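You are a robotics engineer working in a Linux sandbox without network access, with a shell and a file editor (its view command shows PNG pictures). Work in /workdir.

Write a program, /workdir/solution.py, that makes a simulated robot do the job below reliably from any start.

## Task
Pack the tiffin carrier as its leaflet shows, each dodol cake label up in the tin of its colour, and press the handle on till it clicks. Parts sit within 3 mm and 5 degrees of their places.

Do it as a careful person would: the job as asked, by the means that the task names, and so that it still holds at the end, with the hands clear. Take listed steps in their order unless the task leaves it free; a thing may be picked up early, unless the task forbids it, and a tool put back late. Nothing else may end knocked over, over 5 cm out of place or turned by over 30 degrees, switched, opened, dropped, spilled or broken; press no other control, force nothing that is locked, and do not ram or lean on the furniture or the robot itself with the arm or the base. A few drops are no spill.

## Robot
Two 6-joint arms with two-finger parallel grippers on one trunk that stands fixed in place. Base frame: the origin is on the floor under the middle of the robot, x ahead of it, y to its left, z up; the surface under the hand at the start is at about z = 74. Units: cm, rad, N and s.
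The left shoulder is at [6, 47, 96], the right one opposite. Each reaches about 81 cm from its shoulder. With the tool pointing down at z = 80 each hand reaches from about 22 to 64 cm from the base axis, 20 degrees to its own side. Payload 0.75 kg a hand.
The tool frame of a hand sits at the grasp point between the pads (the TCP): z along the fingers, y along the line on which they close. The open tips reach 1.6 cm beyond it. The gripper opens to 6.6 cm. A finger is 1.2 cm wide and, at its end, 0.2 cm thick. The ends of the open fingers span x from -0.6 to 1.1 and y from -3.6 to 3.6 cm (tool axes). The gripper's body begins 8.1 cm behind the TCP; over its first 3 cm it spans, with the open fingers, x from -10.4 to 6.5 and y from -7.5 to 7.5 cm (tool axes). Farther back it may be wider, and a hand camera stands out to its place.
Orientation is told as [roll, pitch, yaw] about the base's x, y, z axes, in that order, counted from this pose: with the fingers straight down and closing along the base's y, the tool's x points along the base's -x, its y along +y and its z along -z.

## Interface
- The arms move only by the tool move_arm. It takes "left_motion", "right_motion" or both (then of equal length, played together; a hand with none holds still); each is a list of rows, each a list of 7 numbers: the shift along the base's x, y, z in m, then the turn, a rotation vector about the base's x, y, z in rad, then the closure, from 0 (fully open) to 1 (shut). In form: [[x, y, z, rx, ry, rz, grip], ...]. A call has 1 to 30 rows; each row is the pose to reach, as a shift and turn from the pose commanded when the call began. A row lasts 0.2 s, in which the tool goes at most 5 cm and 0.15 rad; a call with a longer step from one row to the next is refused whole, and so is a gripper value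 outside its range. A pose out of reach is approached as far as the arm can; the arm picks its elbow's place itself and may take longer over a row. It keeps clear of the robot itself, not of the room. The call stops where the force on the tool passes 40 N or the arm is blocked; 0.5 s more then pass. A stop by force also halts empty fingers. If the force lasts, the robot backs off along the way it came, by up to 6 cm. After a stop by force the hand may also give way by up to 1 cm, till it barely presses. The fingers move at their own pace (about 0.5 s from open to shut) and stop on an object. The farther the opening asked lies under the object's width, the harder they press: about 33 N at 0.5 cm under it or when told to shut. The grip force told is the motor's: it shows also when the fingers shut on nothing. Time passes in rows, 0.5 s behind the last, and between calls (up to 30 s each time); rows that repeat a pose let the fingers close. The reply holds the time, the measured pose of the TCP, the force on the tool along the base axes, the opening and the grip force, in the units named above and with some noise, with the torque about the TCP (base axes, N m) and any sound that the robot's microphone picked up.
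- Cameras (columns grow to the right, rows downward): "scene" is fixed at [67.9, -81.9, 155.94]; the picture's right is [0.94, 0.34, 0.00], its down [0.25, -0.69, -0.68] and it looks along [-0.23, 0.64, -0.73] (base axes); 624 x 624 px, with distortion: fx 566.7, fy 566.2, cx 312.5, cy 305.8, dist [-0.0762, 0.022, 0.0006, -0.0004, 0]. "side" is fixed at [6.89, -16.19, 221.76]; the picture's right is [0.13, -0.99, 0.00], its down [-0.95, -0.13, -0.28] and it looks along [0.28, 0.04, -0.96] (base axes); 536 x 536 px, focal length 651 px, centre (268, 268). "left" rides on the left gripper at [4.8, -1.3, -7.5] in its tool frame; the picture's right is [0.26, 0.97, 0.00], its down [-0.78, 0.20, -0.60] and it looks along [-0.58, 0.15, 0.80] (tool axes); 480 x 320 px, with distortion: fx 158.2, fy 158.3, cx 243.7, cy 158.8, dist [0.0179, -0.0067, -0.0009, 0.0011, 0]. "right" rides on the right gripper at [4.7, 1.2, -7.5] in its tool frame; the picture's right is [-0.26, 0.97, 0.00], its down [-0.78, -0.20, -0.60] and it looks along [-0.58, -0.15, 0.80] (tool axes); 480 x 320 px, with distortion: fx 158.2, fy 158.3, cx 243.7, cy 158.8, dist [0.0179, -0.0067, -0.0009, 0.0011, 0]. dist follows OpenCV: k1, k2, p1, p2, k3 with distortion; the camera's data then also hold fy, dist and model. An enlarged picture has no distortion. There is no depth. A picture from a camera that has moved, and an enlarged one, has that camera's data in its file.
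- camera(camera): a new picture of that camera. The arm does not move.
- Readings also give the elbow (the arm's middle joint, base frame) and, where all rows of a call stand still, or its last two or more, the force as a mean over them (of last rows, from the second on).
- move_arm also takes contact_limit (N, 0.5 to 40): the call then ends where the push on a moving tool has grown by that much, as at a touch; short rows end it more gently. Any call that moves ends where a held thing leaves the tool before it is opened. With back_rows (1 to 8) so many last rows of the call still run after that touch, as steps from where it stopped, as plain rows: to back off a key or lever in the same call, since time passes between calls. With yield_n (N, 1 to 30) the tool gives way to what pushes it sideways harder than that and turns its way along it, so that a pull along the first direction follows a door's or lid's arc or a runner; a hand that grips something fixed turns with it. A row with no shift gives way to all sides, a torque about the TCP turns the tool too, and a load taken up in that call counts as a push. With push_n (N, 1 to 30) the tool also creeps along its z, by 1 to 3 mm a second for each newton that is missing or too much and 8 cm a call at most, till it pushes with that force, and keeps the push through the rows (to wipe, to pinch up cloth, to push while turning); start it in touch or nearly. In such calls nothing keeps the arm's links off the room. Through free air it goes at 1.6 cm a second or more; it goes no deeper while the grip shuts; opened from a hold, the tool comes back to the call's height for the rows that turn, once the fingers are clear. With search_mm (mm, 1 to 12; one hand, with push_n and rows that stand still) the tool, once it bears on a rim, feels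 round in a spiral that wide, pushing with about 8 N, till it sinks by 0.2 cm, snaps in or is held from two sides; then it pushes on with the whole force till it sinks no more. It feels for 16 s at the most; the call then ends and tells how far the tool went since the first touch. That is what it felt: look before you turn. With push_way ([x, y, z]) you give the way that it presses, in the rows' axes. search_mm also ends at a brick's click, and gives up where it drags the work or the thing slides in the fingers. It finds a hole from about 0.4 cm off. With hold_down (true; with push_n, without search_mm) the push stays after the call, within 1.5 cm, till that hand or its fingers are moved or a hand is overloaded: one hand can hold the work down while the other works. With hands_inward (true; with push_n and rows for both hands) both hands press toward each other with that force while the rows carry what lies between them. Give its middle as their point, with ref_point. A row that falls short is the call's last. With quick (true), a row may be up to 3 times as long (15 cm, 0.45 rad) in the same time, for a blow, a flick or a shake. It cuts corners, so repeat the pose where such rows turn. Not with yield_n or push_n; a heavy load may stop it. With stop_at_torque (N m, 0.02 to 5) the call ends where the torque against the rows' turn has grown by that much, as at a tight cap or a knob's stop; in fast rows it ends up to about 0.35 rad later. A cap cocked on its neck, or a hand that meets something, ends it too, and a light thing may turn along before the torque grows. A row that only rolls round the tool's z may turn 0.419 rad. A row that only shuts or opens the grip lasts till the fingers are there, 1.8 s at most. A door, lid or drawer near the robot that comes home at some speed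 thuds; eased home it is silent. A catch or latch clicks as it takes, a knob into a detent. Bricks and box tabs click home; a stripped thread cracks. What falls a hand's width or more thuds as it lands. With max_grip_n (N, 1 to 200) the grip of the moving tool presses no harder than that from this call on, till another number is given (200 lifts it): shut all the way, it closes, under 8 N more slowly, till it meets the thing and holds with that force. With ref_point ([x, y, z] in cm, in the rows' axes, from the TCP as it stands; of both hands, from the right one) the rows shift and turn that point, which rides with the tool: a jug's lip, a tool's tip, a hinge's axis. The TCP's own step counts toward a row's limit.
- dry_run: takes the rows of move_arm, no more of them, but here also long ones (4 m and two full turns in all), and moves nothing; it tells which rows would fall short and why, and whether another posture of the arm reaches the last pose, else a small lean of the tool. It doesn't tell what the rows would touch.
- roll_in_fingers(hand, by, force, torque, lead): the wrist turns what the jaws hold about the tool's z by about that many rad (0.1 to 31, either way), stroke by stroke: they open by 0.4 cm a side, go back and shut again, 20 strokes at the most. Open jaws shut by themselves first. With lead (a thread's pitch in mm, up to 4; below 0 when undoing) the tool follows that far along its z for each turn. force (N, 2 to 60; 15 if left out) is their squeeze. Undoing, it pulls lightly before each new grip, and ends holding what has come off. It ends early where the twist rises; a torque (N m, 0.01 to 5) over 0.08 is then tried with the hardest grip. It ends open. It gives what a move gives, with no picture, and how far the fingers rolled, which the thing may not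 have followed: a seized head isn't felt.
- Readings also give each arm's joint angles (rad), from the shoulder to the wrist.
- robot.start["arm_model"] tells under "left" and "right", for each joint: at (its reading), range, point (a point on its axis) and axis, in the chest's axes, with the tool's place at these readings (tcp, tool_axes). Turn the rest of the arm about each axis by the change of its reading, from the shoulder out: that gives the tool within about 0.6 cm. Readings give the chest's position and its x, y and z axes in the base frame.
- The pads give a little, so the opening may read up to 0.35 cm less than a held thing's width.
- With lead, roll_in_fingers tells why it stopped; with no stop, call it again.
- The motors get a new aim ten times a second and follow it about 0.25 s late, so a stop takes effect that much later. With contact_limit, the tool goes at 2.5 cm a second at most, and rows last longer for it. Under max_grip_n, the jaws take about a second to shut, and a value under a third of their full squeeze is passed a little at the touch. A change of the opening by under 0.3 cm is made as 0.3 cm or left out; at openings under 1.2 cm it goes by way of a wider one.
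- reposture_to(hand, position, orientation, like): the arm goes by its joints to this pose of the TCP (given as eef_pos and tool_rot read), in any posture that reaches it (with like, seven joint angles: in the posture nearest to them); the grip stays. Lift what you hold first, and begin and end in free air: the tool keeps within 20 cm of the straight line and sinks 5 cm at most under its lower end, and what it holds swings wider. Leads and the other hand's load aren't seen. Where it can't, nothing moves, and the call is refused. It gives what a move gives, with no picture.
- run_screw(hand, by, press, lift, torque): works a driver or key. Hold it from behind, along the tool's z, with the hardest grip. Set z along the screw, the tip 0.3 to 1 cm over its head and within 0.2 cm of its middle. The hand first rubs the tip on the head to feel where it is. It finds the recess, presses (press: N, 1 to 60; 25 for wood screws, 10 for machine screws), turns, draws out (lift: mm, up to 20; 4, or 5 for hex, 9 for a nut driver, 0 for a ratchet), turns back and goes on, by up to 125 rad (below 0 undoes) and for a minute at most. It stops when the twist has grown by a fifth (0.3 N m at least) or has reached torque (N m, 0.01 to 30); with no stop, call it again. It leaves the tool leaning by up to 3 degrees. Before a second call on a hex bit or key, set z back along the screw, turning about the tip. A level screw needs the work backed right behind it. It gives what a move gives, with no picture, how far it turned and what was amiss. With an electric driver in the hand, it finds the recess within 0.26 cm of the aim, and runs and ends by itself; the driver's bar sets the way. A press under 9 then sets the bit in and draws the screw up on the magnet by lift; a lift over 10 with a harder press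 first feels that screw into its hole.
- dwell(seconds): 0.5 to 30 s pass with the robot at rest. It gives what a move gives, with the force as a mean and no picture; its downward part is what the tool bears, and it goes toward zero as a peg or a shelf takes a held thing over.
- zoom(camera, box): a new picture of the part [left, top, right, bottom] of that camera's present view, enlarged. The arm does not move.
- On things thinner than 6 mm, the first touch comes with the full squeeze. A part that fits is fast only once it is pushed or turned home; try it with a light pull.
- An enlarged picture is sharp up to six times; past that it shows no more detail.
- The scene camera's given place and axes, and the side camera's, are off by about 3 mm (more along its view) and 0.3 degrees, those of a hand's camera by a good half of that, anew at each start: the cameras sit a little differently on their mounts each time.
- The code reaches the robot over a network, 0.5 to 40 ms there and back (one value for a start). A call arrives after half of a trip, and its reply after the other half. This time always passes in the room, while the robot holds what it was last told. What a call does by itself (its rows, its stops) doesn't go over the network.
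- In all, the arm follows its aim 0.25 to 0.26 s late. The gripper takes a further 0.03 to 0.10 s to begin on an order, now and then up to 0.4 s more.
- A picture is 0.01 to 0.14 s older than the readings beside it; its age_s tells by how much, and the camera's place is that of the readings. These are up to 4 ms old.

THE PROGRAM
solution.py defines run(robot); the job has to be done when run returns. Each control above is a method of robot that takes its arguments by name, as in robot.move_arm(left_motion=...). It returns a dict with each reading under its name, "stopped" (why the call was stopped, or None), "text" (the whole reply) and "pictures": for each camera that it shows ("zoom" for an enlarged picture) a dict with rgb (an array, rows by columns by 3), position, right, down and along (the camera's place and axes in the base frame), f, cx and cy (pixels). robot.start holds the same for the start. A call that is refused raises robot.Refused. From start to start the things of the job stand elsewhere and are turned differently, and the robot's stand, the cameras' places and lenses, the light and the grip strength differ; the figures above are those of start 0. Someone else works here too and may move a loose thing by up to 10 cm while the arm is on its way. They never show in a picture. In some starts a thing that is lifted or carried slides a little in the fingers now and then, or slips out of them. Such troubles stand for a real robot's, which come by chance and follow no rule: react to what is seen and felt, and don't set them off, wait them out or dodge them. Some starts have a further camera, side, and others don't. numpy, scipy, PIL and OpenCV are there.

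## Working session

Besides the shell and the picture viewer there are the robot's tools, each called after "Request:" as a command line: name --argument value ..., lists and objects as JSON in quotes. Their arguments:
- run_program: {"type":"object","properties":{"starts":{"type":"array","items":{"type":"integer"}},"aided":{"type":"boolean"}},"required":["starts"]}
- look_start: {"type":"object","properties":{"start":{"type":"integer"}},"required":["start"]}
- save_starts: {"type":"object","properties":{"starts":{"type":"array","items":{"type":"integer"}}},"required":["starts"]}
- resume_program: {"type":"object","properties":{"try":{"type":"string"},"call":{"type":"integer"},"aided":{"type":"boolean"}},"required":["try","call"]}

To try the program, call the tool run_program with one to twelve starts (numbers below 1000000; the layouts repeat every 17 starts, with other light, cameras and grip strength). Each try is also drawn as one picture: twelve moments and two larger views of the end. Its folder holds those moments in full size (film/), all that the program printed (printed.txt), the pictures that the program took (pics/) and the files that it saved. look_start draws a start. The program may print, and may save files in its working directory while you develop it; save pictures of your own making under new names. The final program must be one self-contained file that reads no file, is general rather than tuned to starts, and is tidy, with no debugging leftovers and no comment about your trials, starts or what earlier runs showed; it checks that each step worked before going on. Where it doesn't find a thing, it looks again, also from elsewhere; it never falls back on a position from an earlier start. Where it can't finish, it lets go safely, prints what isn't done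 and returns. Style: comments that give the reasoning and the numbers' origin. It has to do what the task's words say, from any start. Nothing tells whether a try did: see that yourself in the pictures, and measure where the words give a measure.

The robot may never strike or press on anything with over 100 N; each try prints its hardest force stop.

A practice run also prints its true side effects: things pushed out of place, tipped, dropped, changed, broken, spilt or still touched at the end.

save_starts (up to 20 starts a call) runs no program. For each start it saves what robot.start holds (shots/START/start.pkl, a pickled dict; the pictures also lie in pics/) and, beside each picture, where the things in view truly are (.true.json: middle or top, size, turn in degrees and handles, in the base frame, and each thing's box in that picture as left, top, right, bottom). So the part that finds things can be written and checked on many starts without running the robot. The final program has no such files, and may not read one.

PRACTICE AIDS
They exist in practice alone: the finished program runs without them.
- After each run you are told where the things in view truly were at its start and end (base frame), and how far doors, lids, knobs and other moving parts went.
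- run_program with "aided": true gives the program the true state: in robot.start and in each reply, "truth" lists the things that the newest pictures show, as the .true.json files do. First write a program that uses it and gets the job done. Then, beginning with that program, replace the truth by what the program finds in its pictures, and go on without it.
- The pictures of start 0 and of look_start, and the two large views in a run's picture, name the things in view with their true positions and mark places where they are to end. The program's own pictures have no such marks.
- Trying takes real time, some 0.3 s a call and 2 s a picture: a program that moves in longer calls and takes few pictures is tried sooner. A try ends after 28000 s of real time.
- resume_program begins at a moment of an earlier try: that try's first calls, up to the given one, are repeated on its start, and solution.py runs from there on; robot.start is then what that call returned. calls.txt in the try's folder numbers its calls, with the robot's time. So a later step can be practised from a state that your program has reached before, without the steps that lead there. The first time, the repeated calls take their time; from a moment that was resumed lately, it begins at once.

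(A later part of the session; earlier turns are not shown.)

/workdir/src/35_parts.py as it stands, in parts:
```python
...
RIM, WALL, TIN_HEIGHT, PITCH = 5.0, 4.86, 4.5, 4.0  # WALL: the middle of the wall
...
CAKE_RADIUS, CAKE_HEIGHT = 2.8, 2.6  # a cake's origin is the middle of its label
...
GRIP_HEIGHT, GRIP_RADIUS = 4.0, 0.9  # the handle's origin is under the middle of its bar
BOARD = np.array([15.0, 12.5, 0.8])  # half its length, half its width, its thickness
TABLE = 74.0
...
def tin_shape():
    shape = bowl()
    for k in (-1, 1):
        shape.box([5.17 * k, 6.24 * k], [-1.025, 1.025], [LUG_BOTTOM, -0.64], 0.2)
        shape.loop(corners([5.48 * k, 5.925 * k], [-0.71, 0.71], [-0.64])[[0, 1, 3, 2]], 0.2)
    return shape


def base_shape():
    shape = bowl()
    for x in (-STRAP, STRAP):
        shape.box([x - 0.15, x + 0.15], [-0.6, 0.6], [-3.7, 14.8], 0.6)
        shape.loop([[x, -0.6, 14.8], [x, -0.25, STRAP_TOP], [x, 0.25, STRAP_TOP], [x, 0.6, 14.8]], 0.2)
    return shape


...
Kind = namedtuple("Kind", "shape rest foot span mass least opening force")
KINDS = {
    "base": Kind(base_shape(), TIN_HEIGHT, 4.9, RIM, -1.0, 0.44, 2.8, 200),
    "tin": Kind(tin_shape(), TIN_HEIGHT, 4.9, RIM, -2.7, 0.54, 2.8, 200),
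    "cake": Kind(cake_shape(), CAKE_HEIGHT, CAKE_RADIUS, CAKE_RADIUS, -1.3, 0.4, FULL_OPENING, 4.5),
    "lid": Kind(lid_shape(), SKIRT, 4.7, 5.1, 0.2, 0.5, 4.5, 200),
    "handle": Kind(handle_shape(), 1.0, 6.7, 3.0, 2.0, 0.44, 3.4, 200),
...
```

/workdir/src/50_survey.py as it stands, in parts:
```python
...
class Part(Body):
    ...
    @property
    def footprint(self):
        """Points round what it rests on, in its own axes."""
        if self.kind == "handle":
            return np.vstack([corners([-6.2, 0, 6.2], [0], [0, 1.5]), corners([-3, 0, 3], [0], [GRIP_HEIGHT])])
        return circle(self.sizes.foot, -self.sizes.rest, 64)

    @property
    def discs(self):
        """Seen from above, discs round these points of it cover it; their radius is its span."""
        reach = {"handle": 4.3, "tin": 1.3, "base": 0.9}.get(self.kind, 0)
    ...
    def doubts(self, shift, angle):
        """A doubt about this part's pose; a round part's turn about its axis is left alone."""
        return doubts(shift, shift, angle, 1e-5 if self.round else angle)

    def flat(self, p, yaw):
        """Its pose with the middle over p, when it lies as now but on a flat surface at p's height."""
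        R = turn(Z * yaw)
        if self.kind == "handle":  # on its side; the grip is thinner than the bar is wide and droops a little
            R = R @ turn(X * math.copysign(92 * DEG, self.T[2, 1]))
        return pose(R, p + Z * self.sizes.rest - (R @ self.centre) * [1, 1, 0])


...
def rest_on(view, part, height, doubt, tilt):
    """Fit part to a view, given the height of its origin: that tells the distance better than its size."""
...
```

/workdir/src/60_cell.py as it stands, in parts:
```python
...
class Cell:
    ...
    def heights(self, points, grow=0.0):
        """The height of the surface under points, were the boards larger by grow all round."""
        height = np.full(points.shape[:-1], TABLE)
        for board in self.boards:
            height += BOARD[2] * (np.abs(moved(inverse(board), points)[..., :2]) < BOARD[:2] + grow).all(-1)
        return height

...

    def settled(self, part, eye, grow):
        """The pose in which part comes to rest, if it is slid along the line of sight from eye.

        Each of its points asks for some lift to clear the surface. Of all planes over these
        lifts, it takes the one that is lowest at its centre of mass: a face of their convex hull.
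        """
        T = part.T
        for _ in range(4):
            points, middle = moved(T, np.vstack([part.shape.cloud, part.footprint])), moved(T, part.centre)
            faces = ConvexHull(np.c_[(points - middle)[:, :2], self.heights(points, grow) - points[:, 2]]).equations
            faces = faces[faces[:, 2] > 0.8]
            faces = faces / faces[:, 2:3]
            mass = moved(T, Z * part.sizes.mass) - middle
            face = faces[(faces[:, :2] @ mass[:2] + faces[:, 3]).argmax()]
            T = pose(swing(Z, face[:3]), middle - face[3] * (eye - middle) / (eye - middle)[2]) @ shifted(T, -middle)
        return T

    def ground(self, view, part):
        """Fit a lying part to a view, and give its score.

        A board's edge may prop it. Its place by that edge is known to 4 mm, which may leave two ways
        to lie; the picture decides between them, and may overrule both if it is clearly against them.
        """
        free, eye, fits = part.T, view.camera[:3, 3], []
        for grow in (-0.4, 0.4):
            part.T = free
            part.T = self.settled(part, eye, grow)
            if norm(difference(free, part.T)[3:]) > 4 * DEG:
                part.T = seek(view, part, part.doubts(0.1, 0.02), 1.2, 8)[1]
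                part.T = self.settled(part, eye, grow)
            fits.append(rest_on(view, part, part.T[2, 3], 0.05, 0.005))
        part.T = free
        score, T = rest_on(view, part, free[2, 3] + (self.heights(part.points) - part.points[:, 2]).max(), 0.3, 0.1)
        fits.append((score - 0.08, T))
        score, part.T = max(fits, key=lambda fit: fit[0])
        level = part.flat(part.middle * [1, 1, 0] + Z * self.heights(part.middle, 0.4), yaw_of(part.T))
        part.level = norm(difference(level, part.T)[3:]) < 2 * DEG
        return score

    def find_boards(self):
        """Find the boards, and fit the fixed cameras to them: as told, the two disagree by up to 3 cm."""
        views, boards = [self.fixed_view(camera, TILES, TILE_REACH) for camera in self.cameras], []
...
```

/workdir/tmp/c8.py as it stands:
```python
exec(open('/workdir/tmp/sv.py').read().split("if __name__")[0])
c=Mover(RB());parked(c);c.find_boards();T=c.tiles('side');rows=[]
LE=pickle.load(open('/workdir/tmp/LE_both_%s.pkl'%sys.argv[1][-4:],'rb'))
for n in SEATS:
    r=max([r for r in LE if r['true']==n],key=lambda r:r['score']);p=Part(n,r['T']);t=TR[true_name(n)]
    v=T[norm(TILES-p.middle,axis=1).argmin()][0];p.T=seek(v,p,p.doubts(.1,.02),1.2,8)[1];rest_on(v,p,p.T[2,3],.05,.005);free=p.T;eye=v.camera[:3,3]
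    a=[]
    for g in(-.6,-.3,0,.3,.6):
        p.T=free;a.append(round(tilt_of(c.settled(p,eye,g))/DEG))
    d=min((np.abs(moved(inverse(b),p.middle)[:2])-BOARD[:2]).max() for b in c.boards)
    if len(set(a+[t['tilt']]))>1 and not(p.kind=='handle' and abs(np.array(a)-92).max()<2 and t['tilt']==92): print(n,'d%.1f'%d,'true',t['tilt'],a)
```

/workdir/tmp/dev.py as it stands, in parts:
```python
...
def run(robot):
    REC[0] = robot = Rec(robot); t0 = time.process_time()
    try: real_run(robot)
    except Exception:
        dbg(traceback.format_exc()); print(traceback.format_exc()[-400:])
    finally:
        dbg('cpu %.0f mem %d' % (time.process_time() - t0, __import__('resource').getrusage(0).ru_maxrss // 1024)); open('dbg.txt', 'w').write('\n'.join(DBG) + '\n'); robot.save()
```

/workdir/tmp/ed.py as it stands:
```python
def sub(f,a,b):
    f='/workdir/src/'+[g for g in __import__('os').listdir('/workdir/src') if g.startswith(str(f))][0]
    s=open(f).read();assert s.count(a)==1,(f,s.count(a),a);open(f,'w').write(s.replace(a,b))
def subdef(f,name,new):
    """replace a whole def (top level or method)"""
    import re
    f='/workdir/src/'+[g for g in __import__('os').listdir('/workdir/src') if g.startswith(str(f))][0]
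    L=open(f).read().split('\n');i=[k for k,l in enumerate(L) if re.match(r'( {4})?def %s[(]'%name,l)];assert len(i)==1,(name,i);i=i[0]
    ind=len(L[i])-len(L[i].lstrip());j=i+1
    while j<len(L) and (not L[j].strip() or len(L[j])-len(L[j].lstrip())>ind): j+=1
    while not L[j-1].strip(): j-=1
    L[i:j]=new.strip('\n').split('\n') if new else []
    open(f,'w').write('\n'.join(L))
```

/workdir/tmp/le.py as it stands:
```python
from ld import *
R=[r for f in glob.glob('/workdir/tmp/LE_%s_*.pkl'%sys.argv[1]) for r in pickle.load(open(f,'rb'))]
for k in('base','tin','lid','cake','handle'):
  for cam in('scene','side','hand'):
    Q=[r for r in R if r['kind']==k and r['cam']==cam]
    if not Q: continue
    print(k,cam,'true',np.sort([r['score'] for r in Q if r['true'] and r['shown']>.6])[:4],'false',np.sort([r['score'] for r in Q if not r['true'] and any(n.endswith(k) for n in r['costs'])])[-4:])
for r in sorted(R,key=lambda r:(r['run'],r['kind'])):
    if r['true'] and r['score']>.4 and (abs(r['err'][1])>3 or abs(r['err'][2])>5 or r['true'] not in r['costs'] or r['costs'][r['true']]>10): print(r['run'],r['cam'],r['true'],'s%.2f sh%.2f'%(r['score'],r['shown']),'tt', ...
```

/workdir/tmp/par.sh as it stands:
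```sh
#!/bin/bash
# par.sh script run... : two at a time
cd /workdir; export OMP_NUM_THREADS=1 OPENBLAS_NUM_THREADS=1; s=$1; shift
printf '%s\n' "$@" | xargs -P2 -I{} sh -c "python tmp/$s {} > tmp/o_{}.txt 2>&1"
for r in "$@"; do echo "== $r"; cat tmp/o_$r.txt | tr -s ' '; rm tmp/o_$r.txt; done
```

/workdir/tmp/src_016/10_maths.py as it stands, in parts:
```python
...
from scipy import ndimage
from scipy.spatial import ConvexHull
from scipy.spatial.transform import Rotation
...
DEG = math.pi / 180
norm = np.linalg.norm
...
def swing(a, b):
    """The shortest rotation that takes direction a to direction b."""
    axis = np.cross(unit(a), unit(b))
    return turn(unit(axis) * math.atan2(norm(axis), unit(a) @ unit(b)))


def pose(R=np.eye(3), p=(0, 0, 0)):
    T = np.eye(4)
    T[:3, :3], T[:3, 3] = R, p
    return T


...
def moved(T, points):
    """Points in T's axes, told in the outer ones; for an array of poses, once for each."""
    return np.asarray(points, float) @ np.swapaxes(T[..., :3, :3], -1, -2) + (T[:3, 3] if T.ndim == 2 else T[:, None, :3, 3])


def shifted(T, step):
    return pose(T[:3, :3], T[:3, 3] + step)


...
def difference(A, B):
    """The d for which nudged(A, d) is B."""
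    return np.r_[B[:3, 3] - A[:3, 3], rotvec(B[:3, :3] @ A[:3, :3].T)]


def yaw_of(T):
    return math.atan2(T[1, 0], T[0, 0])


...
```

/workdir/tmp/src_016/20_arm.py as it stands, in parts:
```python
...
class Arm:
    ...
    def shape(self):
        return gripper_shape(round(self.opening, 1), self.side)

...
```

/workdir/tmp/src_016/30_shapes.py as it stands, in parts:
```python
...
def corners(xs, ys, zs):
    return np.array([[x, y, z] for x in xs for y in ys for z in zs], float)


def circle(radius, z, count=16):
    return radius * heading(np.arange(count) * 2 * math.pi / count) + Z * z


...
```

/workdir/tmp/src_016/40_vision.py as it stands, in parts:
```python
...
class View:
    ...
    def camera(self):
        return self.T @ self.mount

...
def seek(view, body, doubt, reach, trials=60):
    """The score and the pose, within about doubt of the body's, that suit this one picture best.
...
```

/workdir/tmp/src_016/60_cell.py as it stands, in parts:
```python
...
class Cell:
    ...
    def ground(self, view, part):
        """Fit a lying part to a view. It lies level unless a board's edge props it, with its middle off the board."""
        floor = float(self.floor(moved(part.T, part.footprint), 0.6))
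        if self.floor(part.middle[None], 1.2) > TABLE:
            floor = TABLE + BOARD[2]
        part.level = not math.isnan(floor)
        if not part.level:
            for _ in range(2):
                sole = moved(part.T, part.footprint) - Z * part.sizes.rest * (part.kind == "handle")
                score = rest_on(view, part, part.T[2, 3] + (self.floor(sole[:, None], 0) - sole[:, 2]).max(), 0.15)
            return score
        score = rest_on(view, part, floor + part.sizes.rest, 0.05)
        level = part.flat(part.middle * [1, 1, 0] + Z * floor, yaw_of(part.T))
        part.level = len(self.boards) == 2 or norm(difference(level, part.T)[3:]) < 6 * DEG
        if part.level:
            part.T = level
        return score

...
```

```bash
cd /workdir/tmp; cat > e1.py <<'E'
from ed import *
subdef(50,'footprint','''
    def footprint(self):
        """Points all over what it may rest on, in its own axes."""
        if self.kind == "handle":  # either side of its bar, of the sockets and of the grip
            return np.vstack([corners(np.linspace(-6.2, 6.2, 32), [-1.02, 1.02], [0, 0.38]),
                              corners([-6.2, -5.2, 5.2, 6.2], [-1.02, 1.02], [1.47]),
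                              corners(np.linspace(-3.2, 3.2, 17), [-0.93, 0.93], [GRIP_HEIGHT])])
        return np.vstack([circle(self.sizes.foot * k / 6, -self.sizes.rest, 1 + 10 * k) for k in range(7)])
''')
sub(60,'''np.vstack([part.shape.cloud, part.footprint]))''','part.footprint)')
sub(60,'''        T = part.T
        for _ in range(4):''','''        T = part.flat(part.middle - Z * part.sizes.rest, yaw_of(part.T))
        for _ in range(5):''')
sub(35,'"base": Kind(base_shape(), TIN_HEIGHT, 4.9','"base": Kind(base_shape(), TIN_HEIGHT, 4.6')
sub(35,'"tin": Kind(tin_shape(), TIN_HEIGHT, 4.9','"tin": Kind(tin_shape(), TIN_HEIGHT, 4.6')
sub(35,'CAKE_HEIGHT, CAKE_RADIUS, CAKE_RADIUS,','CAKE_HEIGHT, 2.5, CAKE_RADIUS,')
sub(35,'SKIRT, 4.7,','SKIRT, 4.5,')
E
python e1.py; cd ..; tmp/par.sh c8.py $(cd runs; ls -d 016*) | grep -v == | sed 's/^[a-z]* \(tin\|cake\)/\1/' | sort | paste - - 
```

```text
	
	
	
	
	
	
	
	
	
	
	
	
	
	
	
	
	
	
	
	
	
	
	
	
	
	
	
	
	
	
	
	
	
	
	
	
	
	
	
	
	
	
	
	
	
	
	
	
	
	
	
	
	
	
	
	
	
	
	
	
	
	
	
	
	
	
 - add one or more points to make the input full dimensional.	 - add one or more points to make the input full dimensional.
 - add one or more points to make the input full dimensional.	 - add one or more points to make the input full dimensional.
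 - add one or more points to make the input full dimensional.	 - add one or more points to make the input full dimensional.
 - add one or more points to make the input full dimensional.	 - add one or more points to make the input full dimensional.
 - add one or more points to make the input full dimensional.	 - add one or more points to make the input full dimensional.
 - add one or more points to make the input full dimensional.	 - add one or more points to make the input full dimensional.
 - determine the flat containing the points, rotate the points	 - determine the flat containing the points, rotate the points
 - determine the flat containing the points, rotate the points	 - determine the flat containing the points, rotate the points
 - determine the flat containing the points, rotate the points	 - determine the flat containing the points, rotate the points
 - determine the flat containing the points, rotate the points	 - determine the flat containing the points, rotate the points
 - determine the flat containing the points, rotate the points	 - determine the flat containing the points, rotate the points
 - determine the flat containing the points, rotate the points	 - determine the flat containing the points, rotate the points
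 - trace execution with 'T3' to see the determinant for each point.	 - trace execution with 'T3' to see the determinant for each point.
 - trace execution with 'T3' to see the determinant for each point.	 - trace execution with 'T3' to see the determinant for each point.
 - trace execution with 'T3' to see the determinant for each point.	 - trace execution with 'T3' to see the determinant for each point.
 - trace execution with 'T3' to see the determinant for each point.	 - trace execution with 'T3' to see the determinant for each point.
 - trace execution with 'T3' to see the determinant for each point.	 - trace execution with 'T3' to see the determinant for each point.
 - trace execution with 'T3' to see the determinant for each point.	 - trace execution with 'T3' to see the determinant for each point.
 - use 'En' to specify a maximum roundoff error less than 3.5e-15.	 - use 'En' to specify a maximum roundoff error less than 3.5e-15.
 - use 'En' to specify a maximum roundoff error less than 3.5e-15.	 - use 'En' to specify a maximum roundoff error less than 3.5e-15.
 - use 'En' to specify a maximum roundoff error less than 3.5e-15.	 - use 'En' to specify a maximum roundoff error less than 3.5e-15.
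 - use 'En' to specify a maximum roundoff error less than 3.5e-15.	 - use 'En' to specify a maximum roundoff error less than 3.5e-15.
 - use 'En' to specify a maximum roundoff error less than 3.5e-15.	 - use 'En' to specify a maximum roundoff error less than 3.5e-15.
 - use 'En' to specify a maximum roundoff error less than 6.4e-15.	 - use 'En' to specify a maximum roundoff error less than 6.4e-15.
 - use 'QJ' to joggle the input and make it full dimensional	 - use 'QJ' to joggle the input and make it full dimensional
 - use 'QJ' to joggle the input and make it full dimensional	 - use 'QJ' to joggle the input and make it full dimensional
 - use 'QJ' to joggle the input and make it full dimensional	 - use 'QJ' to joggle the input and make it full dimensional
 - use 'QJ' to joggle the input and make it full dimensional	 - use 'QJ' to joggle the input and make it full dimensional
 - use 'QJ' to joggle the input and make it full dimensional	 - use 'QJ' to joggle the input and make it full dimensional
 - use 'QJ' to joggle the input and make it full dimensional	 - use 'QJ' to joggle the input and make it full dimensional
 - use 'QJ' to joggle the input and make it full dimensional	 - use 'QJ' to joggle the input and make it full dimensional
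 - use 'QJ' to joggle the input and make it full dimensional	 - use 'QJ' to joggle the input and make it full dimensional
 - use 'QJ' to joggle the input and make it full dimensional	 - use 'QJ' to joggle the input and make it full dimensional
 - use 'QJ' to joggle the input and make it full dimensional	 - use 'QJ' to joggle the input and make it full dimensional
 - use 'QJ' to joggle the input and make it full dimensional	 - use 'QJ' to joggle the input and make it full dimensional
 - use 'QJ' to joggle the input and make it full dimensional	 - use 'QJ' to joggle the input and make it full dimensional
 - use 'QR0' to randomly rotate the input for different maximum points	 - use 'QR0' to randomly rotate the input for different maximum points
 - use 'QR0' to randomly rotate the input for different maximum points	 - use 'QR0' to randomly rotate the input for different maximum points
 - use 'QR0' to randomly rotate the input for different maximum points	 - use 'QR0' to randomly rotate the input for different maximum points
 - use 'QR0' to randomly rotate the input for different maximum points	 - use 'QR0' to randomly rotate the input for different maximum points
 - use 'QR0' to randomly rotate the input for different maximum points	 - use 'QR0' to randomly rotate the input for different maximum points
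 - use 'QR0' to randomly rotate the input for different maximum points	 - use 'QR0' to randomly rotate the input for different maximum points
 - use 'QbB' to scale the points to the unit cube	 - use 'QbB' to scale the points to the unit cube
 - use 'QbB' to scale the points to the unit cube	 - use 'QbB' to scale the points to the unit cube
 - use 'QbB' to scale the points to the unit cube	 - use 'QbB' to scale the points to the unit cube
 - use 'QbB' to scale the points to the unit cube	 - use 'QbB' to scale the points to the unit cube
 - use 'QbB' to scale the points to the unit cube	 - use 'QbB' to scale the points to the unit cube
 - use 'QbB' to scale the points to the unit cube	 - use 'QbB' to scale the points to the unit cube
 - use 'Qbk:0Bk:0' to delete coordinate k from the input. You should	 - use 'Qbk:0Bk:0' to delete coordinate k from the input. You should
 - use 'Qbk:0Bk:0' to delete coordinate k from the input. You should	 - use 'Qbk:0Bk:0' to delete coordinate k from the input. You should
 - use 'Qbk:0Bk:0' to delete coordinate k from the input. You should	 - use 'Qbk:0Bk:0' to delete coordinate k from the input. You should
 - use 'Qbk:0Bk:0' to delete coordinate k from the input. You should	 - use 'Qbk:0Bk:0' to delete coordinate k from the input. You should
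 - use 'Qbk:0Bk:0' to delete coordinate k from the input. You should	 - use 'Qbk:0Bk:0' to delete coordinate k from the input. You should
 - use 'Qbk:0Bk:0' to delete coordinate k from the input. You should	 - use 'Qbk:0Bk:0' to delete coordinate k from the input. You should
 - use 'Qs' to search all points for the initial simplex	 - use 'Qs' to search all points for the initial simplex
 - use 'Qs' to search all points for the initial simplex	 - use 'Qs' to search all points for the initial simplex
 - use 'Qs' to search all points for the initial simplex	 - use 'Qs' to search all points for the initial simplex
 - use 'Qs' to search all points for the initial simplex	 - use 'Qs' to search all points for the initial simplex
 - use 'Qs' to search all points for the initial simplex	 - use 'Qs' to search all points for the initial simplex
 - use 'Qs' to search all points for the initial simplex	 - use 'Qs' to search all points for the initial simplex
 0: -2.497 2.5 difference= 4.997	 0: -2.497 2.5 difference= 4.997
 0: -2.497 2.5 difference= 4.997	 0: -2.497 2.5 difference= 4.997
 0: -2.497 2.5 difference= 4.997	 0: -2.497 2.5 difference= 4.997
 0: -2.497 2.5 difference= 4.997	 0: -2.497 2.5 difference= 4.997
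 0: -2.497 2.5 difference= 4.997	 0: -2.497 2.5 difference= 4.997
 0: -4.595 4.6 difference= 9.195	 0: -4.6 4.596 difference= 9.196
 1: -2.499 2.499 difference= 4.998	 1: -2.499 2.499 difference= 4.998
 1: -2.499 2.499 difference= 4.998	 1: -2.499 2.499 difference= 4.998
 1: -2.499 2.499 difference= 4.998	 1: -2.499 2.499 difference= 4.998
 1: -2.499 2.499 difference= 4.998	 1: -2.499 2.499 difference= 4.998
 1: -2.499 2.499 difference= 4.998	 1: -2.499 2.5 difference= 4.998
 1: -4.597 4.6 difference= 9.196	 1: -4.599 4.598 difference= 9.197
 2: -0.03754 -2.225e-308 difference= 0.03754	 2: -0.0589 -2.225e-308 difference= 0.0589
 2: -0.1768 -2.225e-308 difference= 0.1768	 2: 0.01528 0.01528 difference= 0
 2: 0.02502 0.02502 difference= 0	 2: 0.03773 0.03773 difference= 0
 2: 0.04224 0.04224 difference= 0	 2: 0.04992 0.04992 difference= 0
 2: 0.0525 0.0525 difference= 0	 2: 0.05974 0.05974 difference= 0
 2: 0.1397 0.1397 difference= 0	 2: 0.1405 0.1405 difference= 0
 File "/workdir/src/60_cell.py", line 98, in settled	 File "/workdir/src/60_cell.py", line 98, in settled
 File "/workdir/src/60_cell.py", line 98, in settled	 File "/workdir/src/60_cell.py", line 98, in settled
 File "/workdir/src/60_cell.py", line 98, in settled	 File "/workdir/src/60_cell.py", line 98, in settled
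 File "/workdir/src/60_cell.py", line 98, in settled	 File "/workdir/src/60_cell.py", line 98, in settled
 File "/workdir/src/60_cell.py", line 98, in settled	 File "/workdir/src/60_cell.py", line 98, in settled
 File "/workdir/src/60_cell.py", line 98, in settled	 File "/workdir/src/60_cell.py", line 98, in settled
 File "/workdir/tmp/c8.py", line 9, in <module>	 File "/workdir/tmp/c8.py", line 9, in <module>
 File "/workdir/tmp/c8.py", line 9, in <module>	 File "/workdir/tmp/c8.py", line 9, in <module>
 File "/workdir/tmp/c8.py", line 9, in <module>	 File "/workdir/tmp/c8.py", line 9, in <module>
 File "/workdir/tmp/c8.py", line 9, in <module>	 File "/workdir/tmp/c8.py", line 9, in <module>
 File "/workdir/tmp/c8.py", line 9, in <module>	 File "/workdir/tmp/c8.py", line 9, in <module>
 File "/workdir/tmp/c8.py", line 9, in <module>	 File "/workdir/tmp/c8.py", line 9, in <module>
 File "scipy/spatial/_qhull.pyx", line 2492, in scipy.spatial._qhull.ConvexHull.__init__	 File "scipy/spatial/_qhull.pyx", line 2492, in scipy.spatial._qhull.ConvexHull.__init__
 File "scipy/spatial/_qhull.pyx", line 2492, in scipy.spatial._qhull.ConvexHull.__init__	 File "scipy/spatial/_qhull.pyx", line 2492, in scipy.spatial._qhull.ConvexHull.__init__
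 File "scipy/spatial/_qhull.pyx", line 2492, in scipy.spatial._qhull.ConvexHull.__init__	 File "scipy/spatial/_qhull.pyx", line 2492, in scipy.spatial._qhull.ConvexHull.__init__
 File "scipy/spatial/_qhull.pyx", line 2492, in scipy.spatial._qhull.ConvexHull.__init__	 File "scipy/spatial/_qhull.pyx", line 2492, in scipy.spatial._qhull.ConvexHull.__init__
 File "scipy/spatial/_qhull.pyx", line 2492, in scipy.spatial._qhull.ConvexHull.__init__	 File "scipy/spatial/_qhull.pyx", line 2492, in scipy.spatial._qhull.ConvexHull.__init__
 File "scipy/spatial/_qhull.pyx", line 2492, in scipy.spatial._qhull.ConvexHull.__init__	 File "scipy/spatial/_qhull.pyx", line 2492, in scipy.spatial._qhull.ConvexHull.__init__
 File "scipy/spatial/_qhull.pyx", line 356, in scipy.spatial._qhull._Qhull.__init__	 File "scipy/spatial/_qhull.pyx", line 356, in scipy.spatial._qhull._Qhull.__init__
 File "scipy/spatial/_qhull.pyx", line 356, in scipy.spatial._qhull._Qhull.__init__	 File "scipy/spatial/_qhull.pyx", line 356, in scipy.spatial._qhull._Qhull.__init__
 File "scipy/spatial/_qhull.pyx", line 356, in scipy.spatial._qhull._Qhull.__init__	 File "scipy/spatial/_qhull.pyx", line 356, in scipy.spatial._qhull._Qhull.__init__
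 File "scipy/spatial/_qhull.pyx", line 356, in scipy.spatial._qhull._Qhull.__init__	 File "scipy/spatial/_qhull.pyx", line 356, in scipy.spatial._qhull._Qhull.__init__
 File "scipy/spatial/_qhull.pyx", line 356, in scipy.spatial._qhull._Qhull.__init__	 File "scipy/spatial/_qhull.pyx", line 356, in scipy.spatial._qhull._Qhull.__init__
 File "scipy/spatial/_qhull.pyx", line 356, in scipy.spatial._qhull._Qhull.__init__	 File "scipy/spatial/_qhull.pyx", line 356, in scipy.spatial._qhull._Qhull.__init__
 Width-outside 1.4e-14 _wide-facet 4.2e-14 _maxoutside 2.8e-14	 Width-outside 1.4e-14 _wide-facet 4.2e-14 _maxoutside 2.8e-14
 Width-outside 1.4e-14 _wide-facet 4.2e-14 _maxoutside 2.8e-14	 Width-outside 1.4e-14 _wide-facet 4.2e-14 _maxoutside 2.8e-14
 Width-outside 1.4e-14 _wide-facet 4.2e-14 _maxoutside 2.8e-14	 Width-outside 1.4e-14 _wide-facet 4.2e-14 _maxoutside 2.8e-14
 Width-outside 1.4e-14 _wide-facet 4.2e-14 _maxoutside 2.8e-14	 Width-outside 1.4e-14 _wide-facet 4.2e-14 _maxoutside 2.8e-14
 Width-outside 1.4e-14 _wide-facet 4.2e-14 _maxoutside 2.8e-14	 Width-outside 1.4e-14 _wide-facet 4.2e-14 _maxoutside 2.8e-14
 Width-outside 2.6e-14 _wide-facet 7.7e-14 _maxoutside 5.1e-14	 Width-outside 2.6e-14 _wide-facet 7.7e-14 _maxoutside 5.1e-14
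 _max-width 5 Error-roundoff 3.5e-15 _one-merge 2.4e-14	 _max-width 5 Error-roundoff 3.5e-15 _one-merge 2.4e-14
 _max-width 5 Error-roundoff 3.5e-15 _one-merge 2.4e-14	 _max-width 5 Error-roundoff 3.5e-15 _one-merge 2.4e-14
 _max-width 5 Error-roundoff 3.5e-15 _one-merge 2.4e-14	 _max-width 5 Error-roundoff 3.5e-15 _one-merge 2.4e-14
 _max-width 5 Error-roundoff 3.5e-15 _one-merge 2.4e-14	 _max-width 5 Error-roundoff 3.5e-15 _one-merge 2.4e-14
 _max-width 5 Error-roundoff 3.5e-15 _one-merge 2.4e-14	 _max-width 5 Error-roundoff 3.5e-15 _one-merge 2.4e-14
 _max-width 9.2 Error-roundoff 6.4e-15 _one-merge 4.5e-14	 _max-width 9.2 Error-roundoff 6.4e-15 _one-merge 4.5e-14
 _near-inside 1.2e-13 Visible-distance 6.9e-15 U-max-coplanar 6.9e-15	 _near-inside 1.2e-13 Visible-distance 6.9e-15 U-max-coplanar 6.9e-15
 _near-inside 1.2e-13 Visible-distance 6.9e-15 U-max-coplanar 6.9e-15	 _near-inside 1.2e-13 Visible-distance 6.9e-15 U-max-coplanar 6.9e-15
 _near-inside 1.2e-13 Visible-distance 6.9e-15 U-max-coplanar 6.9e-15	 _near-inside 1.2e-13 Visible-distance 6.9e-15 U-max-coplanar 6.9e-15
 _near-inside 1.2e-13 Visible-distance 6.9e-15 U-max-coplanar 6.9e-15	 _near-inside 1.2e-13 Visible-distance 6.9e-15 U-max-coplanar 6.9e-15
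 _near-inside 1.2e-13 Visible-distance 6.9e-15 U-max-coplanar 6.9e-15	 _near-inside 1.2e-13 Visible-distance 6.9e-15 U-max-coplanar 6.9e-15
 _near-inside 2.2e-13 Visible-distance 1.3e-14 U-max-coplanar 1.3e-14	 _near-inside 2.2e-13 Visible-distance 1.3e-14 U-max-coplanar 1.3e-14
 correct topology.	 correct topology.
 correct topology.	 correct topology.
 correct topology.	 correct topology.
 correct topology.	 correct topology.
 correct topology.	 correct topology.
 correct topology.	 correct topology.
 faces = ConvexHull(np.c_[(points - middle)[:, :2], self.heights(points, grow) - points[:, 2]]).equations	 faces = ConvexHull(np.c_[(points - middle)[:, :2], self.heights(points, grow) - points[:, 2]]).equations
 faces = ConvexHull(np.c_[(points - middle)[:, :2], self.heights(points, grow) - points[:, 2]]).equations	 faces = ConvexHull(np.c_[(points - middle)[:, :2], self.heights(points, grow) - points[:, 2]]).equations
< truncated lines 195-248 >
....5 0.12 0.14	- p186(v1): -2.5 0.13 0.025
- p186(v1): -2.5 0.13 0.06	- p186(v1): -2.5 0.13 0.14
- p186(v4): -0.064 4.6 -0.038	- p187(v1): -2.5 -0.13 -0.059
- p187(v1): -2.5 -0.13 0.015	- p187(v1): -2.5 -0.13 0.052
- p190(v1): -4.6 -0.22 -0.18	- p201(v1): -4.6 0.054 -0.038
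- p202(v3): 0.064 -2.5 0.025	- p202(v3): 0.064 -2.5 0.14
- p202(v3): 0.067 -2.5 0.06	- p202(v3): 0.069 -2.5 0.14
- p202(v3): 0.071 -2.5 0.05	- p202(v3): 0.072 -2.5 0.042
- p202(v3): 0.079 -2.5 0.038	- p202(v4): 0.063 -2.5 0.015
- p202(v4): 0.064 -2.5 -0.059	- p202(v4): 0.064 -2.5 0.052
- p205(v4): 0.1 -4.6 -0.18	- p216(v3): -0.17 -4.6 -0.038
If the input is lower dimensional:	If the input is lower dimensional:
If the input is lower dimensional:	If the input is lower dimensional:
If the input is lower dimensional:	If the input is lower dimensional:
If the input is lower dimensional:	If the input is lower dimensional:
If the input is lower dimensional:	If the input is lower dimensional:
If the input is lower dimensional:	If the input is lower dimensional:
If the input should be full dimensional, you have several options that	If the input should be full dimensional, you have several options that
If the input should be full dimensional, you have several options that	If the input should be full dimensional, you have several options that
If the input should be full dimensional, you have several options that	If the input should be full dimensional, you have several options that
If the input should be full dimensional, you have several options that	If the input should be full dimensional, you have several options that
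If the input should be full dimensional, you have several options that	If the input should be full dimensional, you have several options that
If the input should be full dimensional, you have several options that	If the input should be full dimensional, you have several options that
Options selected for Qhull 2020.2.r 2020/08/31:	Options selected for Qhull 2020.2.r 2020/08/31:
Options selected for Qhull 2020.2.r 2020/08/31:	Options selected for Qhull 2020.2.r 2020/08/31:
Options selected for Qhull 2020.2.r 2020/08/31:	Options selected for Qhull 2020.2.r 2020/08/31:
Options selected for Qhull 2020.2.r 2020/08/31:	Options selected for Qhull 2020.2.r 2020/08/31:
Options selected for Qhull 2020.2.r 2020/08/31:	Options selected for Qhull 2020.2.r 2020/08/31:
Options selected for Qhull 2020.2.r 2020/08/31:	Options selected for Qhull 2020.2.r 2020/08/31:
Qhull could not construct a clearly convex simplex from points:	Qhull could not construct a clearly convex simplex from points:
Qhull could not construct a clearly convex simplex from points:	Qhull could not construct a clearly convex simplex from points:
Qhull could not construct a clearly convex simplex from points:	Qhull could not construct a clearly convex simplex from points:
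Qhull could not construct a clearly convex simplex from points:	Qhull could not construct a clearly convex simplex from points:
Qhull could not construct a clearly convex simplex from points:	Qhull could not construct a clearly convex simplex from points:
Qhull could not construct a clearly convex simplex from points:	Qhull could not construct a clearly convex simplex from points:
The center point is coplanar with a facet, or a vertex is coplanar	The center point is coplanar with a facet, or a vertex is coplanar
The center point is coplanar with a facet, or a vertex is coplanar	The center point is coplanar with a facet, or a vertex is coplanar
The center point is coplanar with a facet, or a vertex is coplanar	The center point is coplanar with a facet, or a vertex is coplanar
The center point is coplanar with a facet, or a vertex is coplanar	The center point is coplanar with a facet, or a vertex is coplanar
The center point is coplanar with a facet, or a vertex is coplanar	The center point is coplanar with a facet, or a vertex is coplanar
The center point is coplanar with a facet, or a vertex is coplanar	The center point is coplanar with a facet, or a vertex is coplanar
The input to qhull appears to be less than 3 dimensional, or a	The input to qhull appears to be less than 3 dimensional, or a
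The input to qhull appears to be less than 3 dimensional, or a	The input to qhull appears to be less than 3 dimensional, or a
The input to qhull appears to be less than 3 dimensional, or a	The input to qhull appears to be less than 3 dimensional, or a
The input to qhull appears to be less than 3 dimensional, or a	The input to qhull appears to be less than 3 dimensional, or a
The input to qhull appears to be less than 3 dimensional, or a	The input to qhull appears to be less than 3 dimensional, or a
The input to qhull appears to be less than 3 dimensional, or a	The input to qhull appears to be less than 3 dimensional, or a
The min and max coordinates for each dimension are:	The min and max coordinates for each dimension are:
The min and max coordinates for each dimension are:	The min and max coordinates for each dimension are:
The min and max coordinates for each dimension are:	The min and max coordinates for each dimension are:
The min and max coordinates for each dimension are:	The min and max coordinates for each dimension are:
The min and max coordinates for each dimension are:	The min and max coordinates for each dimension are:
The min and max coordinates for each dimension are:	The min and max coordinates for each dimension are:
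These points either have a maximum or minimum x-coordinate, or	These points either have a maximum or minimum x-coordinate, or
These points either have a maximum or minimum x-coordinate, or	These points either have a maximum or minimum x-coordinate, or
These points either have a maximum or minimum x-coordinate, or	These points either have a maximum or minimum x-coordinate, or
These points either have a maximum or minimum x-coordinate, or	These points either have a maximum or minimum x-coordinate, or
These points either have a maximum or minimum x-coordinate, or	These points either have a maximum or minimum x-coordinate, or
These points either have a maximum or minimum x-coordinate, or	These points either have a maximum or minimum x-coordinate, or
Traceback (most recent call last):	Traceback (most recent call last):
Traceback (most recent call last):	Traceback (most recent call last):
Traceback (most recent call last):	Traceback (most recent call last):
Traceback (most recent call last):	Traceback (most recent call last):
Traceback (most recent call last):	Traceback (most recent call last):
Traceback (most recent call last):	Traceback (most recent call last):
While executing: | qhull i Qt	While executing: | qhull i Qt
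While executing: | qhull i Qt	While executing: | qhull i Qt
While executing: | qhull i Qt	While executing: | qhull i Qt
While executing: | qhull i Qt	While executing: | qhull i Qt
While executing: | qhull i Qt	While executing: | qhull i Qt
While executing: | qhull i Qt	While executing: | qhull i Qt
are first selected from points that maximize a coordinate.	are first selected from points that maximize a coordinate.
are first selected from points that maximize a coordinate.	are first selected from points that maximize a coordinate.
are first selected from points that maximize a coordinate.	are first selected from points that maximize a coordinate.
are first selected from points that maximize a coordinate.	are first selected from points that maximize a coordinate.
are first selected from points that maximize a coordinate.	are first selected from points that maximize a coordinate.
are first selected from points that maximize a coordinate.	are first selected from points that maximize a coordinate.
cake d0.9 true 18 [13, 15, 17, 21, 16]	cake d1.6 true 13 [11, 12, 13, 15, 18]
center point -0.06005 0.05991 -0.03754	center point 0.03282 0.03237 0.03773
center point 0.03292 0.03227 0.04224	center point 0.03292 0.03227 0.04992
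center point 0.03295 0.03224 0.1397	center point 0.03298 0.03221 0.05974
center point 0.033 -0.03219 -0.0589	center point 0.033 -0.03219 0.01528
center point 0.03301 -0.03217 0.0525	center point 0.03301 0.03217 0.02502
center point 0.03301 0.03217 0.1405	center point 0.06057 -0.05938 -0.1768
computation has overflowed.	computation has overflowed.
computation has overflowed.	computation has overflowed.
computation has overflowed.	computation has overflowed.
computation has overflowed.	computation has overflowed.
computation has overflowed.	computation has overflowed.
computation has overflowed.	computation has overflowed.
computing distances is 3.5e-15. The center point, facets and distances	computing distances is 3.5e-15. The center point, facets and distances
computing distances is 3.5e-15. The center point, facets and distances	computing distances is 3.5e-15. The center point, facets and distances
computing distances is 3.5e-15. The center point, facets and distances	computing distances is 3.5e-15. The center point, facets and distances
computing distances is 3.5e-15. The center point, facets and distances	computing distances is 3.5e-15. The center point, facets and distances
computing distances is 3.5e-15. The center point, facets and distances	computing distances is 3.5e-15. The center point, facets and distances
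computing distances is 6.4e-15. The center point, facets and distances	computing distances is 6.4e-15. The center point, facets and distances
facet p171 p156 p186 distance= 0	facet p171 p156 p186 distance= 0
facet p171 p156 p186 distance= 0	facet p171 p156 p186 distance= 0
facet p171 p156 p186 distance= 0	facet p171 p156 p186 distance= 0
facet p171 p156 p186 distance= 0	facet p171 p156 p187 distance= 0
facet p171 p156 p187 distance= 0	facet p171 p156 p187 distance= 0
facet p171 p202 p156 distance= 0	facet p171 p202 p156 distance= 0
facet p171 p202 p156 distance= 0	facet p171 p202 p156 distance= 0
facet p171 p202 p156 distance= 0	facet p171 p202 p156 distance= 0
facet p171 p202 p156 distance= 0	facet p171 p202 p186 distance= 0
facet p171 p202 p186 distance= 0	facet p171 p202 p186 distance= 0
facet p171 p202 p186 distance= 0	facet p171 p202 p186 distance= 0
facet p171 p202 p186 distance= 0	facet p171 p202 p186 distance= 0
facet p174 p159 p190 distance= 0	facet p186 p171 p201 distance= 0
facet p186 p216 p171 distance= 0	facet p186 p216 p201 distance= 0
facet p202 p156 p186 distance= 0	facet p202 p156 p186 distance= 0
facet p202 p156 p186 distance= 0	facet p202 p156 p186 distance= 0
facet p202 p156 p186 distance= 0	facet p202 p156 p186 distance= 0
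facet p202 p156 p186 distance= 0	facet p202 p156 p187 distance= 0
facet p202 p156 p187 distance= 0	facet p202 p156 p187 distance= 0
facet p202 p171 p156 distance= 0	facet p202 p171 p156 distance= 0
facet p202 p171 p156 distance= 0	facet p202 p171 p187 distance= 0
facet p202 p171 p187 distance= 0	facet p202 p171 p187 distance= 0
facet p205 p159 p190 distance= 0	facet p205 p174 p159 distance= 0
facet p205 p174 p190 distance= 0	facet p216 p171 p201 distance= 0
may determine an initial simplex:	may determine an initial simplex:
may determine an initial simplex:	may determine an initial simplex:
may determine an initial simplex:	may determine an initial simplex:
may determine an initial simplex:	may determine an initial simplex:
may determine an initial simplex:	may determine an initial simplex:
may determine an initial simplex:	may determine an initial simplex:
scipy.spatial._qhull.QhullError: QH6154 Qhull precision error: Initial simplex is flat (facet 1 is coplanar with the interior point)	scipy.spatial._qhull.QhullError: QH6154 Qhull precision error: Initial simplex is flat (facet 1 is coplanar with the interior point)
scipy.spatial._qhull.QhullError: QH6154 Qhull precision error: Initial simplex is flat (facet 1 is coplanar with the interior point)	scipy.spatial._qhull.QhullError: QH6154 Qhull precision error: Initial simplex is flat (facet 1 is coplanar with the interior point)
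scipy.spatial._qhull.QhullError: QH6154 Qhull precision error: Initial simplex is flat (facet 1 is coplanar with the interior point)	scipy.spatial._qhull.QhullError: QH6154 Qhull precision error: Initial simplex is flat (facet 1 is coplanar with the interior point)
scipy.spatial._qhull.QhullError: QH6154 Qhull precision error: Initial simplex is flat (facet 1 is coplanar with the interior point)	scipy.spatial._qhull.QhullError: QH6154 Qhull precision error: Initial simplex is flat (facet 1 is coplanar with the interior point)
scipy.spatial._qhull.QhullError: QH6154 Qhull precision error: Initial simplex is flat (facet 1 is coplanar with the interior point)	scipy.spatial._qhull.QhullError: QH6154 Qhull precision error: Initial simplex is flat (facet 1 is coplanar with the interior point)
scipy.spatial._qhull.QhullError: QH6154 Qhull precision error: Initial simplex is flat (facet 1 is coplanar with the interior point)	scipy.spatial._qhull.QhullError: QH6154 Qhull precision error: Initial simplex is flat (facet 1 is coplanar with the interior point)
they maximize the determinant for k coordinates. Trial points	they maximize the determinant for k coordinates. Trial points
they maximize the determinant for k coordinates. Trial points	they maximize the determinant for k coordinates. Trial points
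they maximize the determinant for k coordinates. Trial points	they maximize the determinant for k coordinates. Trial points
they maximize the determinant for k coordinates. Trial points	they maximize the determinant for k coordinates. Trial points
they maximize the determinant for k coordinates. Trial points	they maximize the determinant for k coordinates. Trial points
they maximize the determinant for k coordinates. Trial points	they maximize the determinant for k coordinates. Trial points
tin d-0.2 true 0 [11, 10, 0, 0, 0]	to the center point are as follows:
to the center point are as follows:	to the center point are as follows:
to the center point are as follows:	to the center point are as follows:
to the center point are as follows:	to the center point are as follows:
to the center point are as follows:	to the center point are as follows:
to the center point are as follows:	to the center point are as follows:
to the center point are as follows:	with a neighboring facet. The maximum round off error for
with a neighboring facet. The maximum round off error for	with a neighboring facet. The maximum round off error for
with a neighboring facet. The maximum round off error for	with a neighboring facet. The maximum round off error for
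with a neighboring facet. The maximum round off error for	with a neighboring facet. The maximum round off error for
with a neighboring facet. The maximum round off error for	with a neighboring facet. The maximum round off error for
with a neighboring facet. The maximum round off error for	with a neighboring facet. The maximum round off error for
with a neighboring facet. The maximum round off error for	
```

```bash
cd /workdir/tmp; cat > par.sh <<'E'
#!/bin/bash
# par.sh script run... : two at a time; stops at the first traceback
cd /workdir; export OMP_NUM_THREADS=1 OPENBLAS_NUM_THREADS=1; s=$1; shift
printf '%s\n' "$@" | xargs -P2 -I{} sh -c "python tmp/$s {} > tmp/o_{}.txt 2>&1"
for r in "$@"; do if grep -q Traceback tmp/o_$r.txt; then grep -A14 Traceback tmp/o_$r.txt | cut -c1-170; rm tmp/o_0*.txt; exit; fi; echo "== $r"; cat tmp/o_$r.txt | tr -s ' '; rm tmp/o_$r.txt; done
E
cat > e1.py <<'E'
from ed import *
subdef(60,'settled','''
    def settled(self, part, eye, grow):
        """The pose in which part comes to rest from lying flat, if it is slid along the line of sight from eye.

        Of all tilts and lifts that take its footprint clear of the surface, that one leaves its centre of mass lowest.
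        """
        T = part.flat(part.middle - Z * part.sizes.rest, yaw_of(part.T))
        for _ in range(5):
            points, middle = moved(T, part.footprint), moved(T, part.centre)
            levers = (np.vstack([moved(T, Z * part.sizes.mass), points]) - middle) * [1, 1, 0] + Z
            *slope, lift = linprog(levers[0], -levers[1:], points[:, 2] - self.heights(points, grow),
                                   bounds=[(-0.4, 0.4), (-0.4, 0.4), (None, None)]).x
            sight = (eye - middle) / (eye - middle)[2]
            T = pose(swing(Z, Z - [*slope, 0]), middle + lift * sight) @ shifted(T, -middle)
        return T
''')
sub(10,'from scipy.spatial import ConvexHull','from scipy.optimize import linprog\nfrom scipy.spatial import ConvexHull')
E
python e1.py; cd ..; tmp/par.sh c8.py $(cd runs; ls -d 016*) | grep -v == | sed 's/^[a-z]* \(tin\|cake\)/\1/' | sort | paste - - 
```

```text
cake d-0.1 true 0 [2, 17, 0, 0, 0]	cake d0.8 true 18 [14, 16, 19, 24, 16]
cake d0.9 true 18 [13, 15, 17, 21, 16]	cake d1.1 true 16 [13, 14, 16, 19, 24]
cake d1.4 true 14 [11, 13, 14, 16, 19]	cake d1.6 true 13 [11, 12, 13, 14, 16]
cake d1.6 true 13 [11, 12, 13, 15, 18]	cake d1.7 true 12 [10, 11, 12, 14, 15]
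cake d1.7 true 13 [10, 12, 13, 14, 16]	cake d1.8 true 12 [10, 10, 12, 13, 15]
cake d1.8 true 12 [10, 11, 12, 13, 15]	cake d1.9 true 12 [10, 10, 12, 13, 14]
cake d1.9 true 12 [10, 10, 12, 13, 15]	handle d-0.2 true 83 [82, 82, 83, 83, 83]
handle d-0.2 true 83 [82, 82, 83, 83, 83]	handle d-0.2 true 92 [88, 88, 88, 91, 91]
handle d0.2 true 105 [104, 104, 92, 92, 92]	lid d-0.2 true 0 [9, 10, 0, 0, 0]
lid d-0.3 true 0 [10, 0, 0, 0, 0]	lid d-0.3 true 0 [10, 10, 0, 0, 0]
lid d1.0 true 9 [7, 8, 8, 9, 9]	lid d1.0 true 9 [7, 8, 8, 9, 9]
lid d1.4 true 8 [7, 7, 8, 8, 9]	tin d-0.2 true 0 [11, 10, 0, 0, 0]
tin d2.8 true 7 [6, 6, 7, 7, 7]	tin d2.8 true 7 [6, 6, 7, 7, 7]
tin d4.2 true 6 [0, 5, 5, 6, 6]	
```

```bash
cd /workdir/tmp; cat > e1.py <<'E'
from ed import *
subdef(60,'settled','''
    def settled(self, part, eye, grow):
        """The pose in which part comes to rest from lying flat at a board's height, on its line of sight from eye.

        Of all tilts and lifts that take its footprint clear of the surface, that one leaves its centre of mass lowest.
        """
        sight, foot = (eye - part.middle) / (eye - part.middle)[2], part.middle - Z * part.sizes.rest
        T = part.flat(foot + sight * (TABLE + BOARD[2] - foot[2]), yaw_of(part.T))
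        for _ in range(5):
            points, middle = moved(T, part.footprint), moved(T, part.centre)
            levers = (np.vstack([moved(T, Z * part.sizes.mass), points]) - middle) * [1, 1, 0] + Z
            *slope, lift = linprog(levers[0], -levers[1:], points[:, 2] - self.heights(points, grow),
                                   bounds=[(-0.4, 0.4), (-0.4, 0.4), (None, None)]).x
            T = pose(swing(Z, Z - [*slope, 0]), middle + lift * sight) @ shifted(T, -middle)
        return T
''')
subdef(60,'ground','''
    def ground(self, view, part):
        """Fit a lying part to a view, and give its score.

        A board's edge may prop it. Its place by that edge is known to 4 mm, which may leave two ways
        to lie; the picture decides between them, and overrules both if it is clearly against them.
        """
        free, eye = part.T, view.camera[:3, 3]
        score, T = rest_on(view, part, free[2, 3] + (self.heights(part.points) - part.points[:, 2]).max(), 0.3, 0.1)
        fits, tried = [(score - 0.08, T)], []
        for grow in (0, -0.4, 0.4):
            part.T = free
            part.T = self.settled(part, eye, grow)
            if all(norm(difference(T, part.T)[3:]) > 5 * DEG for T in tried):
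                tried.append(part.T)
                if norm(difference(free, part.T)[3:]) > 3 * DEG:
                    part.T = seek(view, part, part.doubts(0.1, 0.02), 1.2, 8)[1]
                    part.T = self.settled(part, eye, grow)
                score, T = rest_on(view, part, part.T[2, 3], 0.05, 0.005)
                fits.append((score - 0.04 * abs(grow), T))
        score, part.T = max(fits, key=lambda fit: fit[0])
        part.level = norm(difference(part.flat(part.middle, yaw_of(part.T)), part.T)[3:]) < 2 * DEG
        return score
''')
E
python e1.py; cd ..;  tmp/par.sh sv.py $(cd runs; ls -d 016*) | paste - -; cd tmp; python le.py both | sed -n '/^5/p'
```

```text
== 016_start5003	survey 2 missing [] [] {} 41s
== 016_start5008	survey 2 missing [] [] {} 46s
== 016_start5012	survey 2 missing [] [] {} 34s
== 016_start5015	survey 2 missing [] [] {} 35s
== 016_start5019	survey 2 missing [] [] {} 39s
== 016_start5020	survey 2 missing [] [] {} 49s
== 016_start5021	survey 2 missing [] [] {} 33s
== 016_start5026	survey 2 missing [] [] {} 48s
== 016_start5029	survey 2 missing [] [] {} 46s
== 016_start5030	survey 2 missing [] [] {} 41s
== 016_start5032	survey 2 missing [] [] {} 64s
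== 016_start5033	survey 2 missing [] [] {} 41s
5008 scene base s0.47 sh1.00 tt 0 dt0 dy-3 {'base': 18, 'purple tin': 0}
5008 scene handle s0.46 sh1.00 tt 92 dt0 dy-0 {}
5015 side handle s0.40 sh0.93 tt 92 dt0 dy0 {}
5019 scene handle s0.50 sh1.00 tt 105 dt-4 dy1 {'handle': 0}
5021 scene base s0.53 sh1.00 tt 0 dt0 dy-9 {'base': 0}
5032 side base s0.57 sh1.00 tt 0 dt0 dy1 {'base': 23, 'purple tin': 0}
```

```bash
cd /workdir; MODE=scene LOOK=1 tmp/par.sh sv.py $(cd runs; ls -d 016*) | sed "s/ {}//; s/'//g"
```

```text
== 016_start5003
survey 1 missing [yellow tin, red cake, purple tin] [red tin [ 0.9 1.2 -0.7] t0 y0] 13s
 look 1 missing [] [red tin [ 0.9 1.2 -0.7] t0 y0, yellow tin [ 0.9 0.5 -0.7] t0 y-4, red cake [-0.6 -1.3 -0. ] t0 y0] 18s
== 016_start5008
survey 2 missing [] [] 24s
== 016_start5012
survey 1 missing [base, yellow tin, yellow cake, purple tin, purple cake, handle] [red tin [ 1.2 0.7 -0.7] t0 y-1] 11s
 look 1 missing [base, yellow tin] [red tin [ 1.2 0.7 -0.7] t0 y-1, purple tin [ 0.9 0.5 -0.2] t4 y-2, yellow cake [ 1.2 0.7 -0.1] t-2 y0, handle [0.6 0.9 0.6] t-12 y0] 27s
== 016_start5015
survey 1 missing [base, green cake, yellow cake, purple tin, purple cake, handle] [red tin [ 0.8 -0.7 -0.7] t0 y-0] 14s
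 look 1 missing [base] [red tin [ 0.8 -0.7 -0.7] t0 y-0, green cake [ 1.3 -0.9 0. ] t0 y0] 24s
== 016_start5019
survey 2 missing [] [] 20s
== 016_start5020
survey 2 missing [handle] [] 21s
 look 2 missing [handle] [] 27s
== 016_start5021
survey 1 missing [base, yellow cake, purple cake, lid, handle] [green cake [ 1.2 0.3 -0.8] t0 y0, red cake [ 1.1 0.4 -0.5] t-12 y0] 10s
 look 1 missing [base, purple cake] [green cake [ 1.2 0.3 -0.8] t0 y0, red cake [ 1.1 0.4 -0.5] t-12 y0, lid [ 0.1 -0.4 -0. ] t11 y0, yellow cake [ 3. -1. -0.7] t-18 y0, handle [ 1.4 -1.5 -0.8] t0 y-2] 25s
== 016_start5026
survey 1 missing [yellow cake, red tin] [yellow tin [-0.1 1.7 -0.7] t0 y1, purple tin [ 0.1 1.6 -0.7] t0 y0] 20s
 look 1 missing [] [yellow tin [-0.1 1.7 -0.7] t0 y1, purple tin [ 0.1 1.6 -0.7] t0 y0, red tin [0.5 0.6 0.1] t7 y-1] 23s
== 016_start5029
survey 2 missing [yellow cake, purple cake] [lid [ 1.3 -1.8 -0.8] t0 y0] 18s
 look 2 missing [yellow cake] [lid [ 1.3 -1.8 -0.8] t0 y0, purple cake [-2.7 -0.4 -0.1] t-2 y0] 19s
== 016_start5030
survey 1 missing [base, green cake, yellow tin, red tin, red cake] [purple tin [ 1.2 1.5 -0.7] t0 y-1] 11s
 look 1 missing [base, yellow tin, red tin] [purple tin [ 1.2 1.5 -0.7] t0 y-1, red cake [30.3 5.2 0. ] t0 y0] 20s
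== 016_start5032
survey 2 missing [] [] 22s
== 016_start5033
survey 1 missing [base, yellow cake, purple tin, handle] [yellow tin [ 0.7 -1. -0.7] t0 y0, red tin [ 0.6 -0.9 -0.7] t0 y0] 14s
 look 1 missing [base, handle] [yellow tin [ 0.7 -1. -0.7] t0 y0, red tin [ 0.6 -0.9 -0.7] t0 y0, yellow cake [ 1.1 -1.1 -0. ] t0 y0] 22s
```

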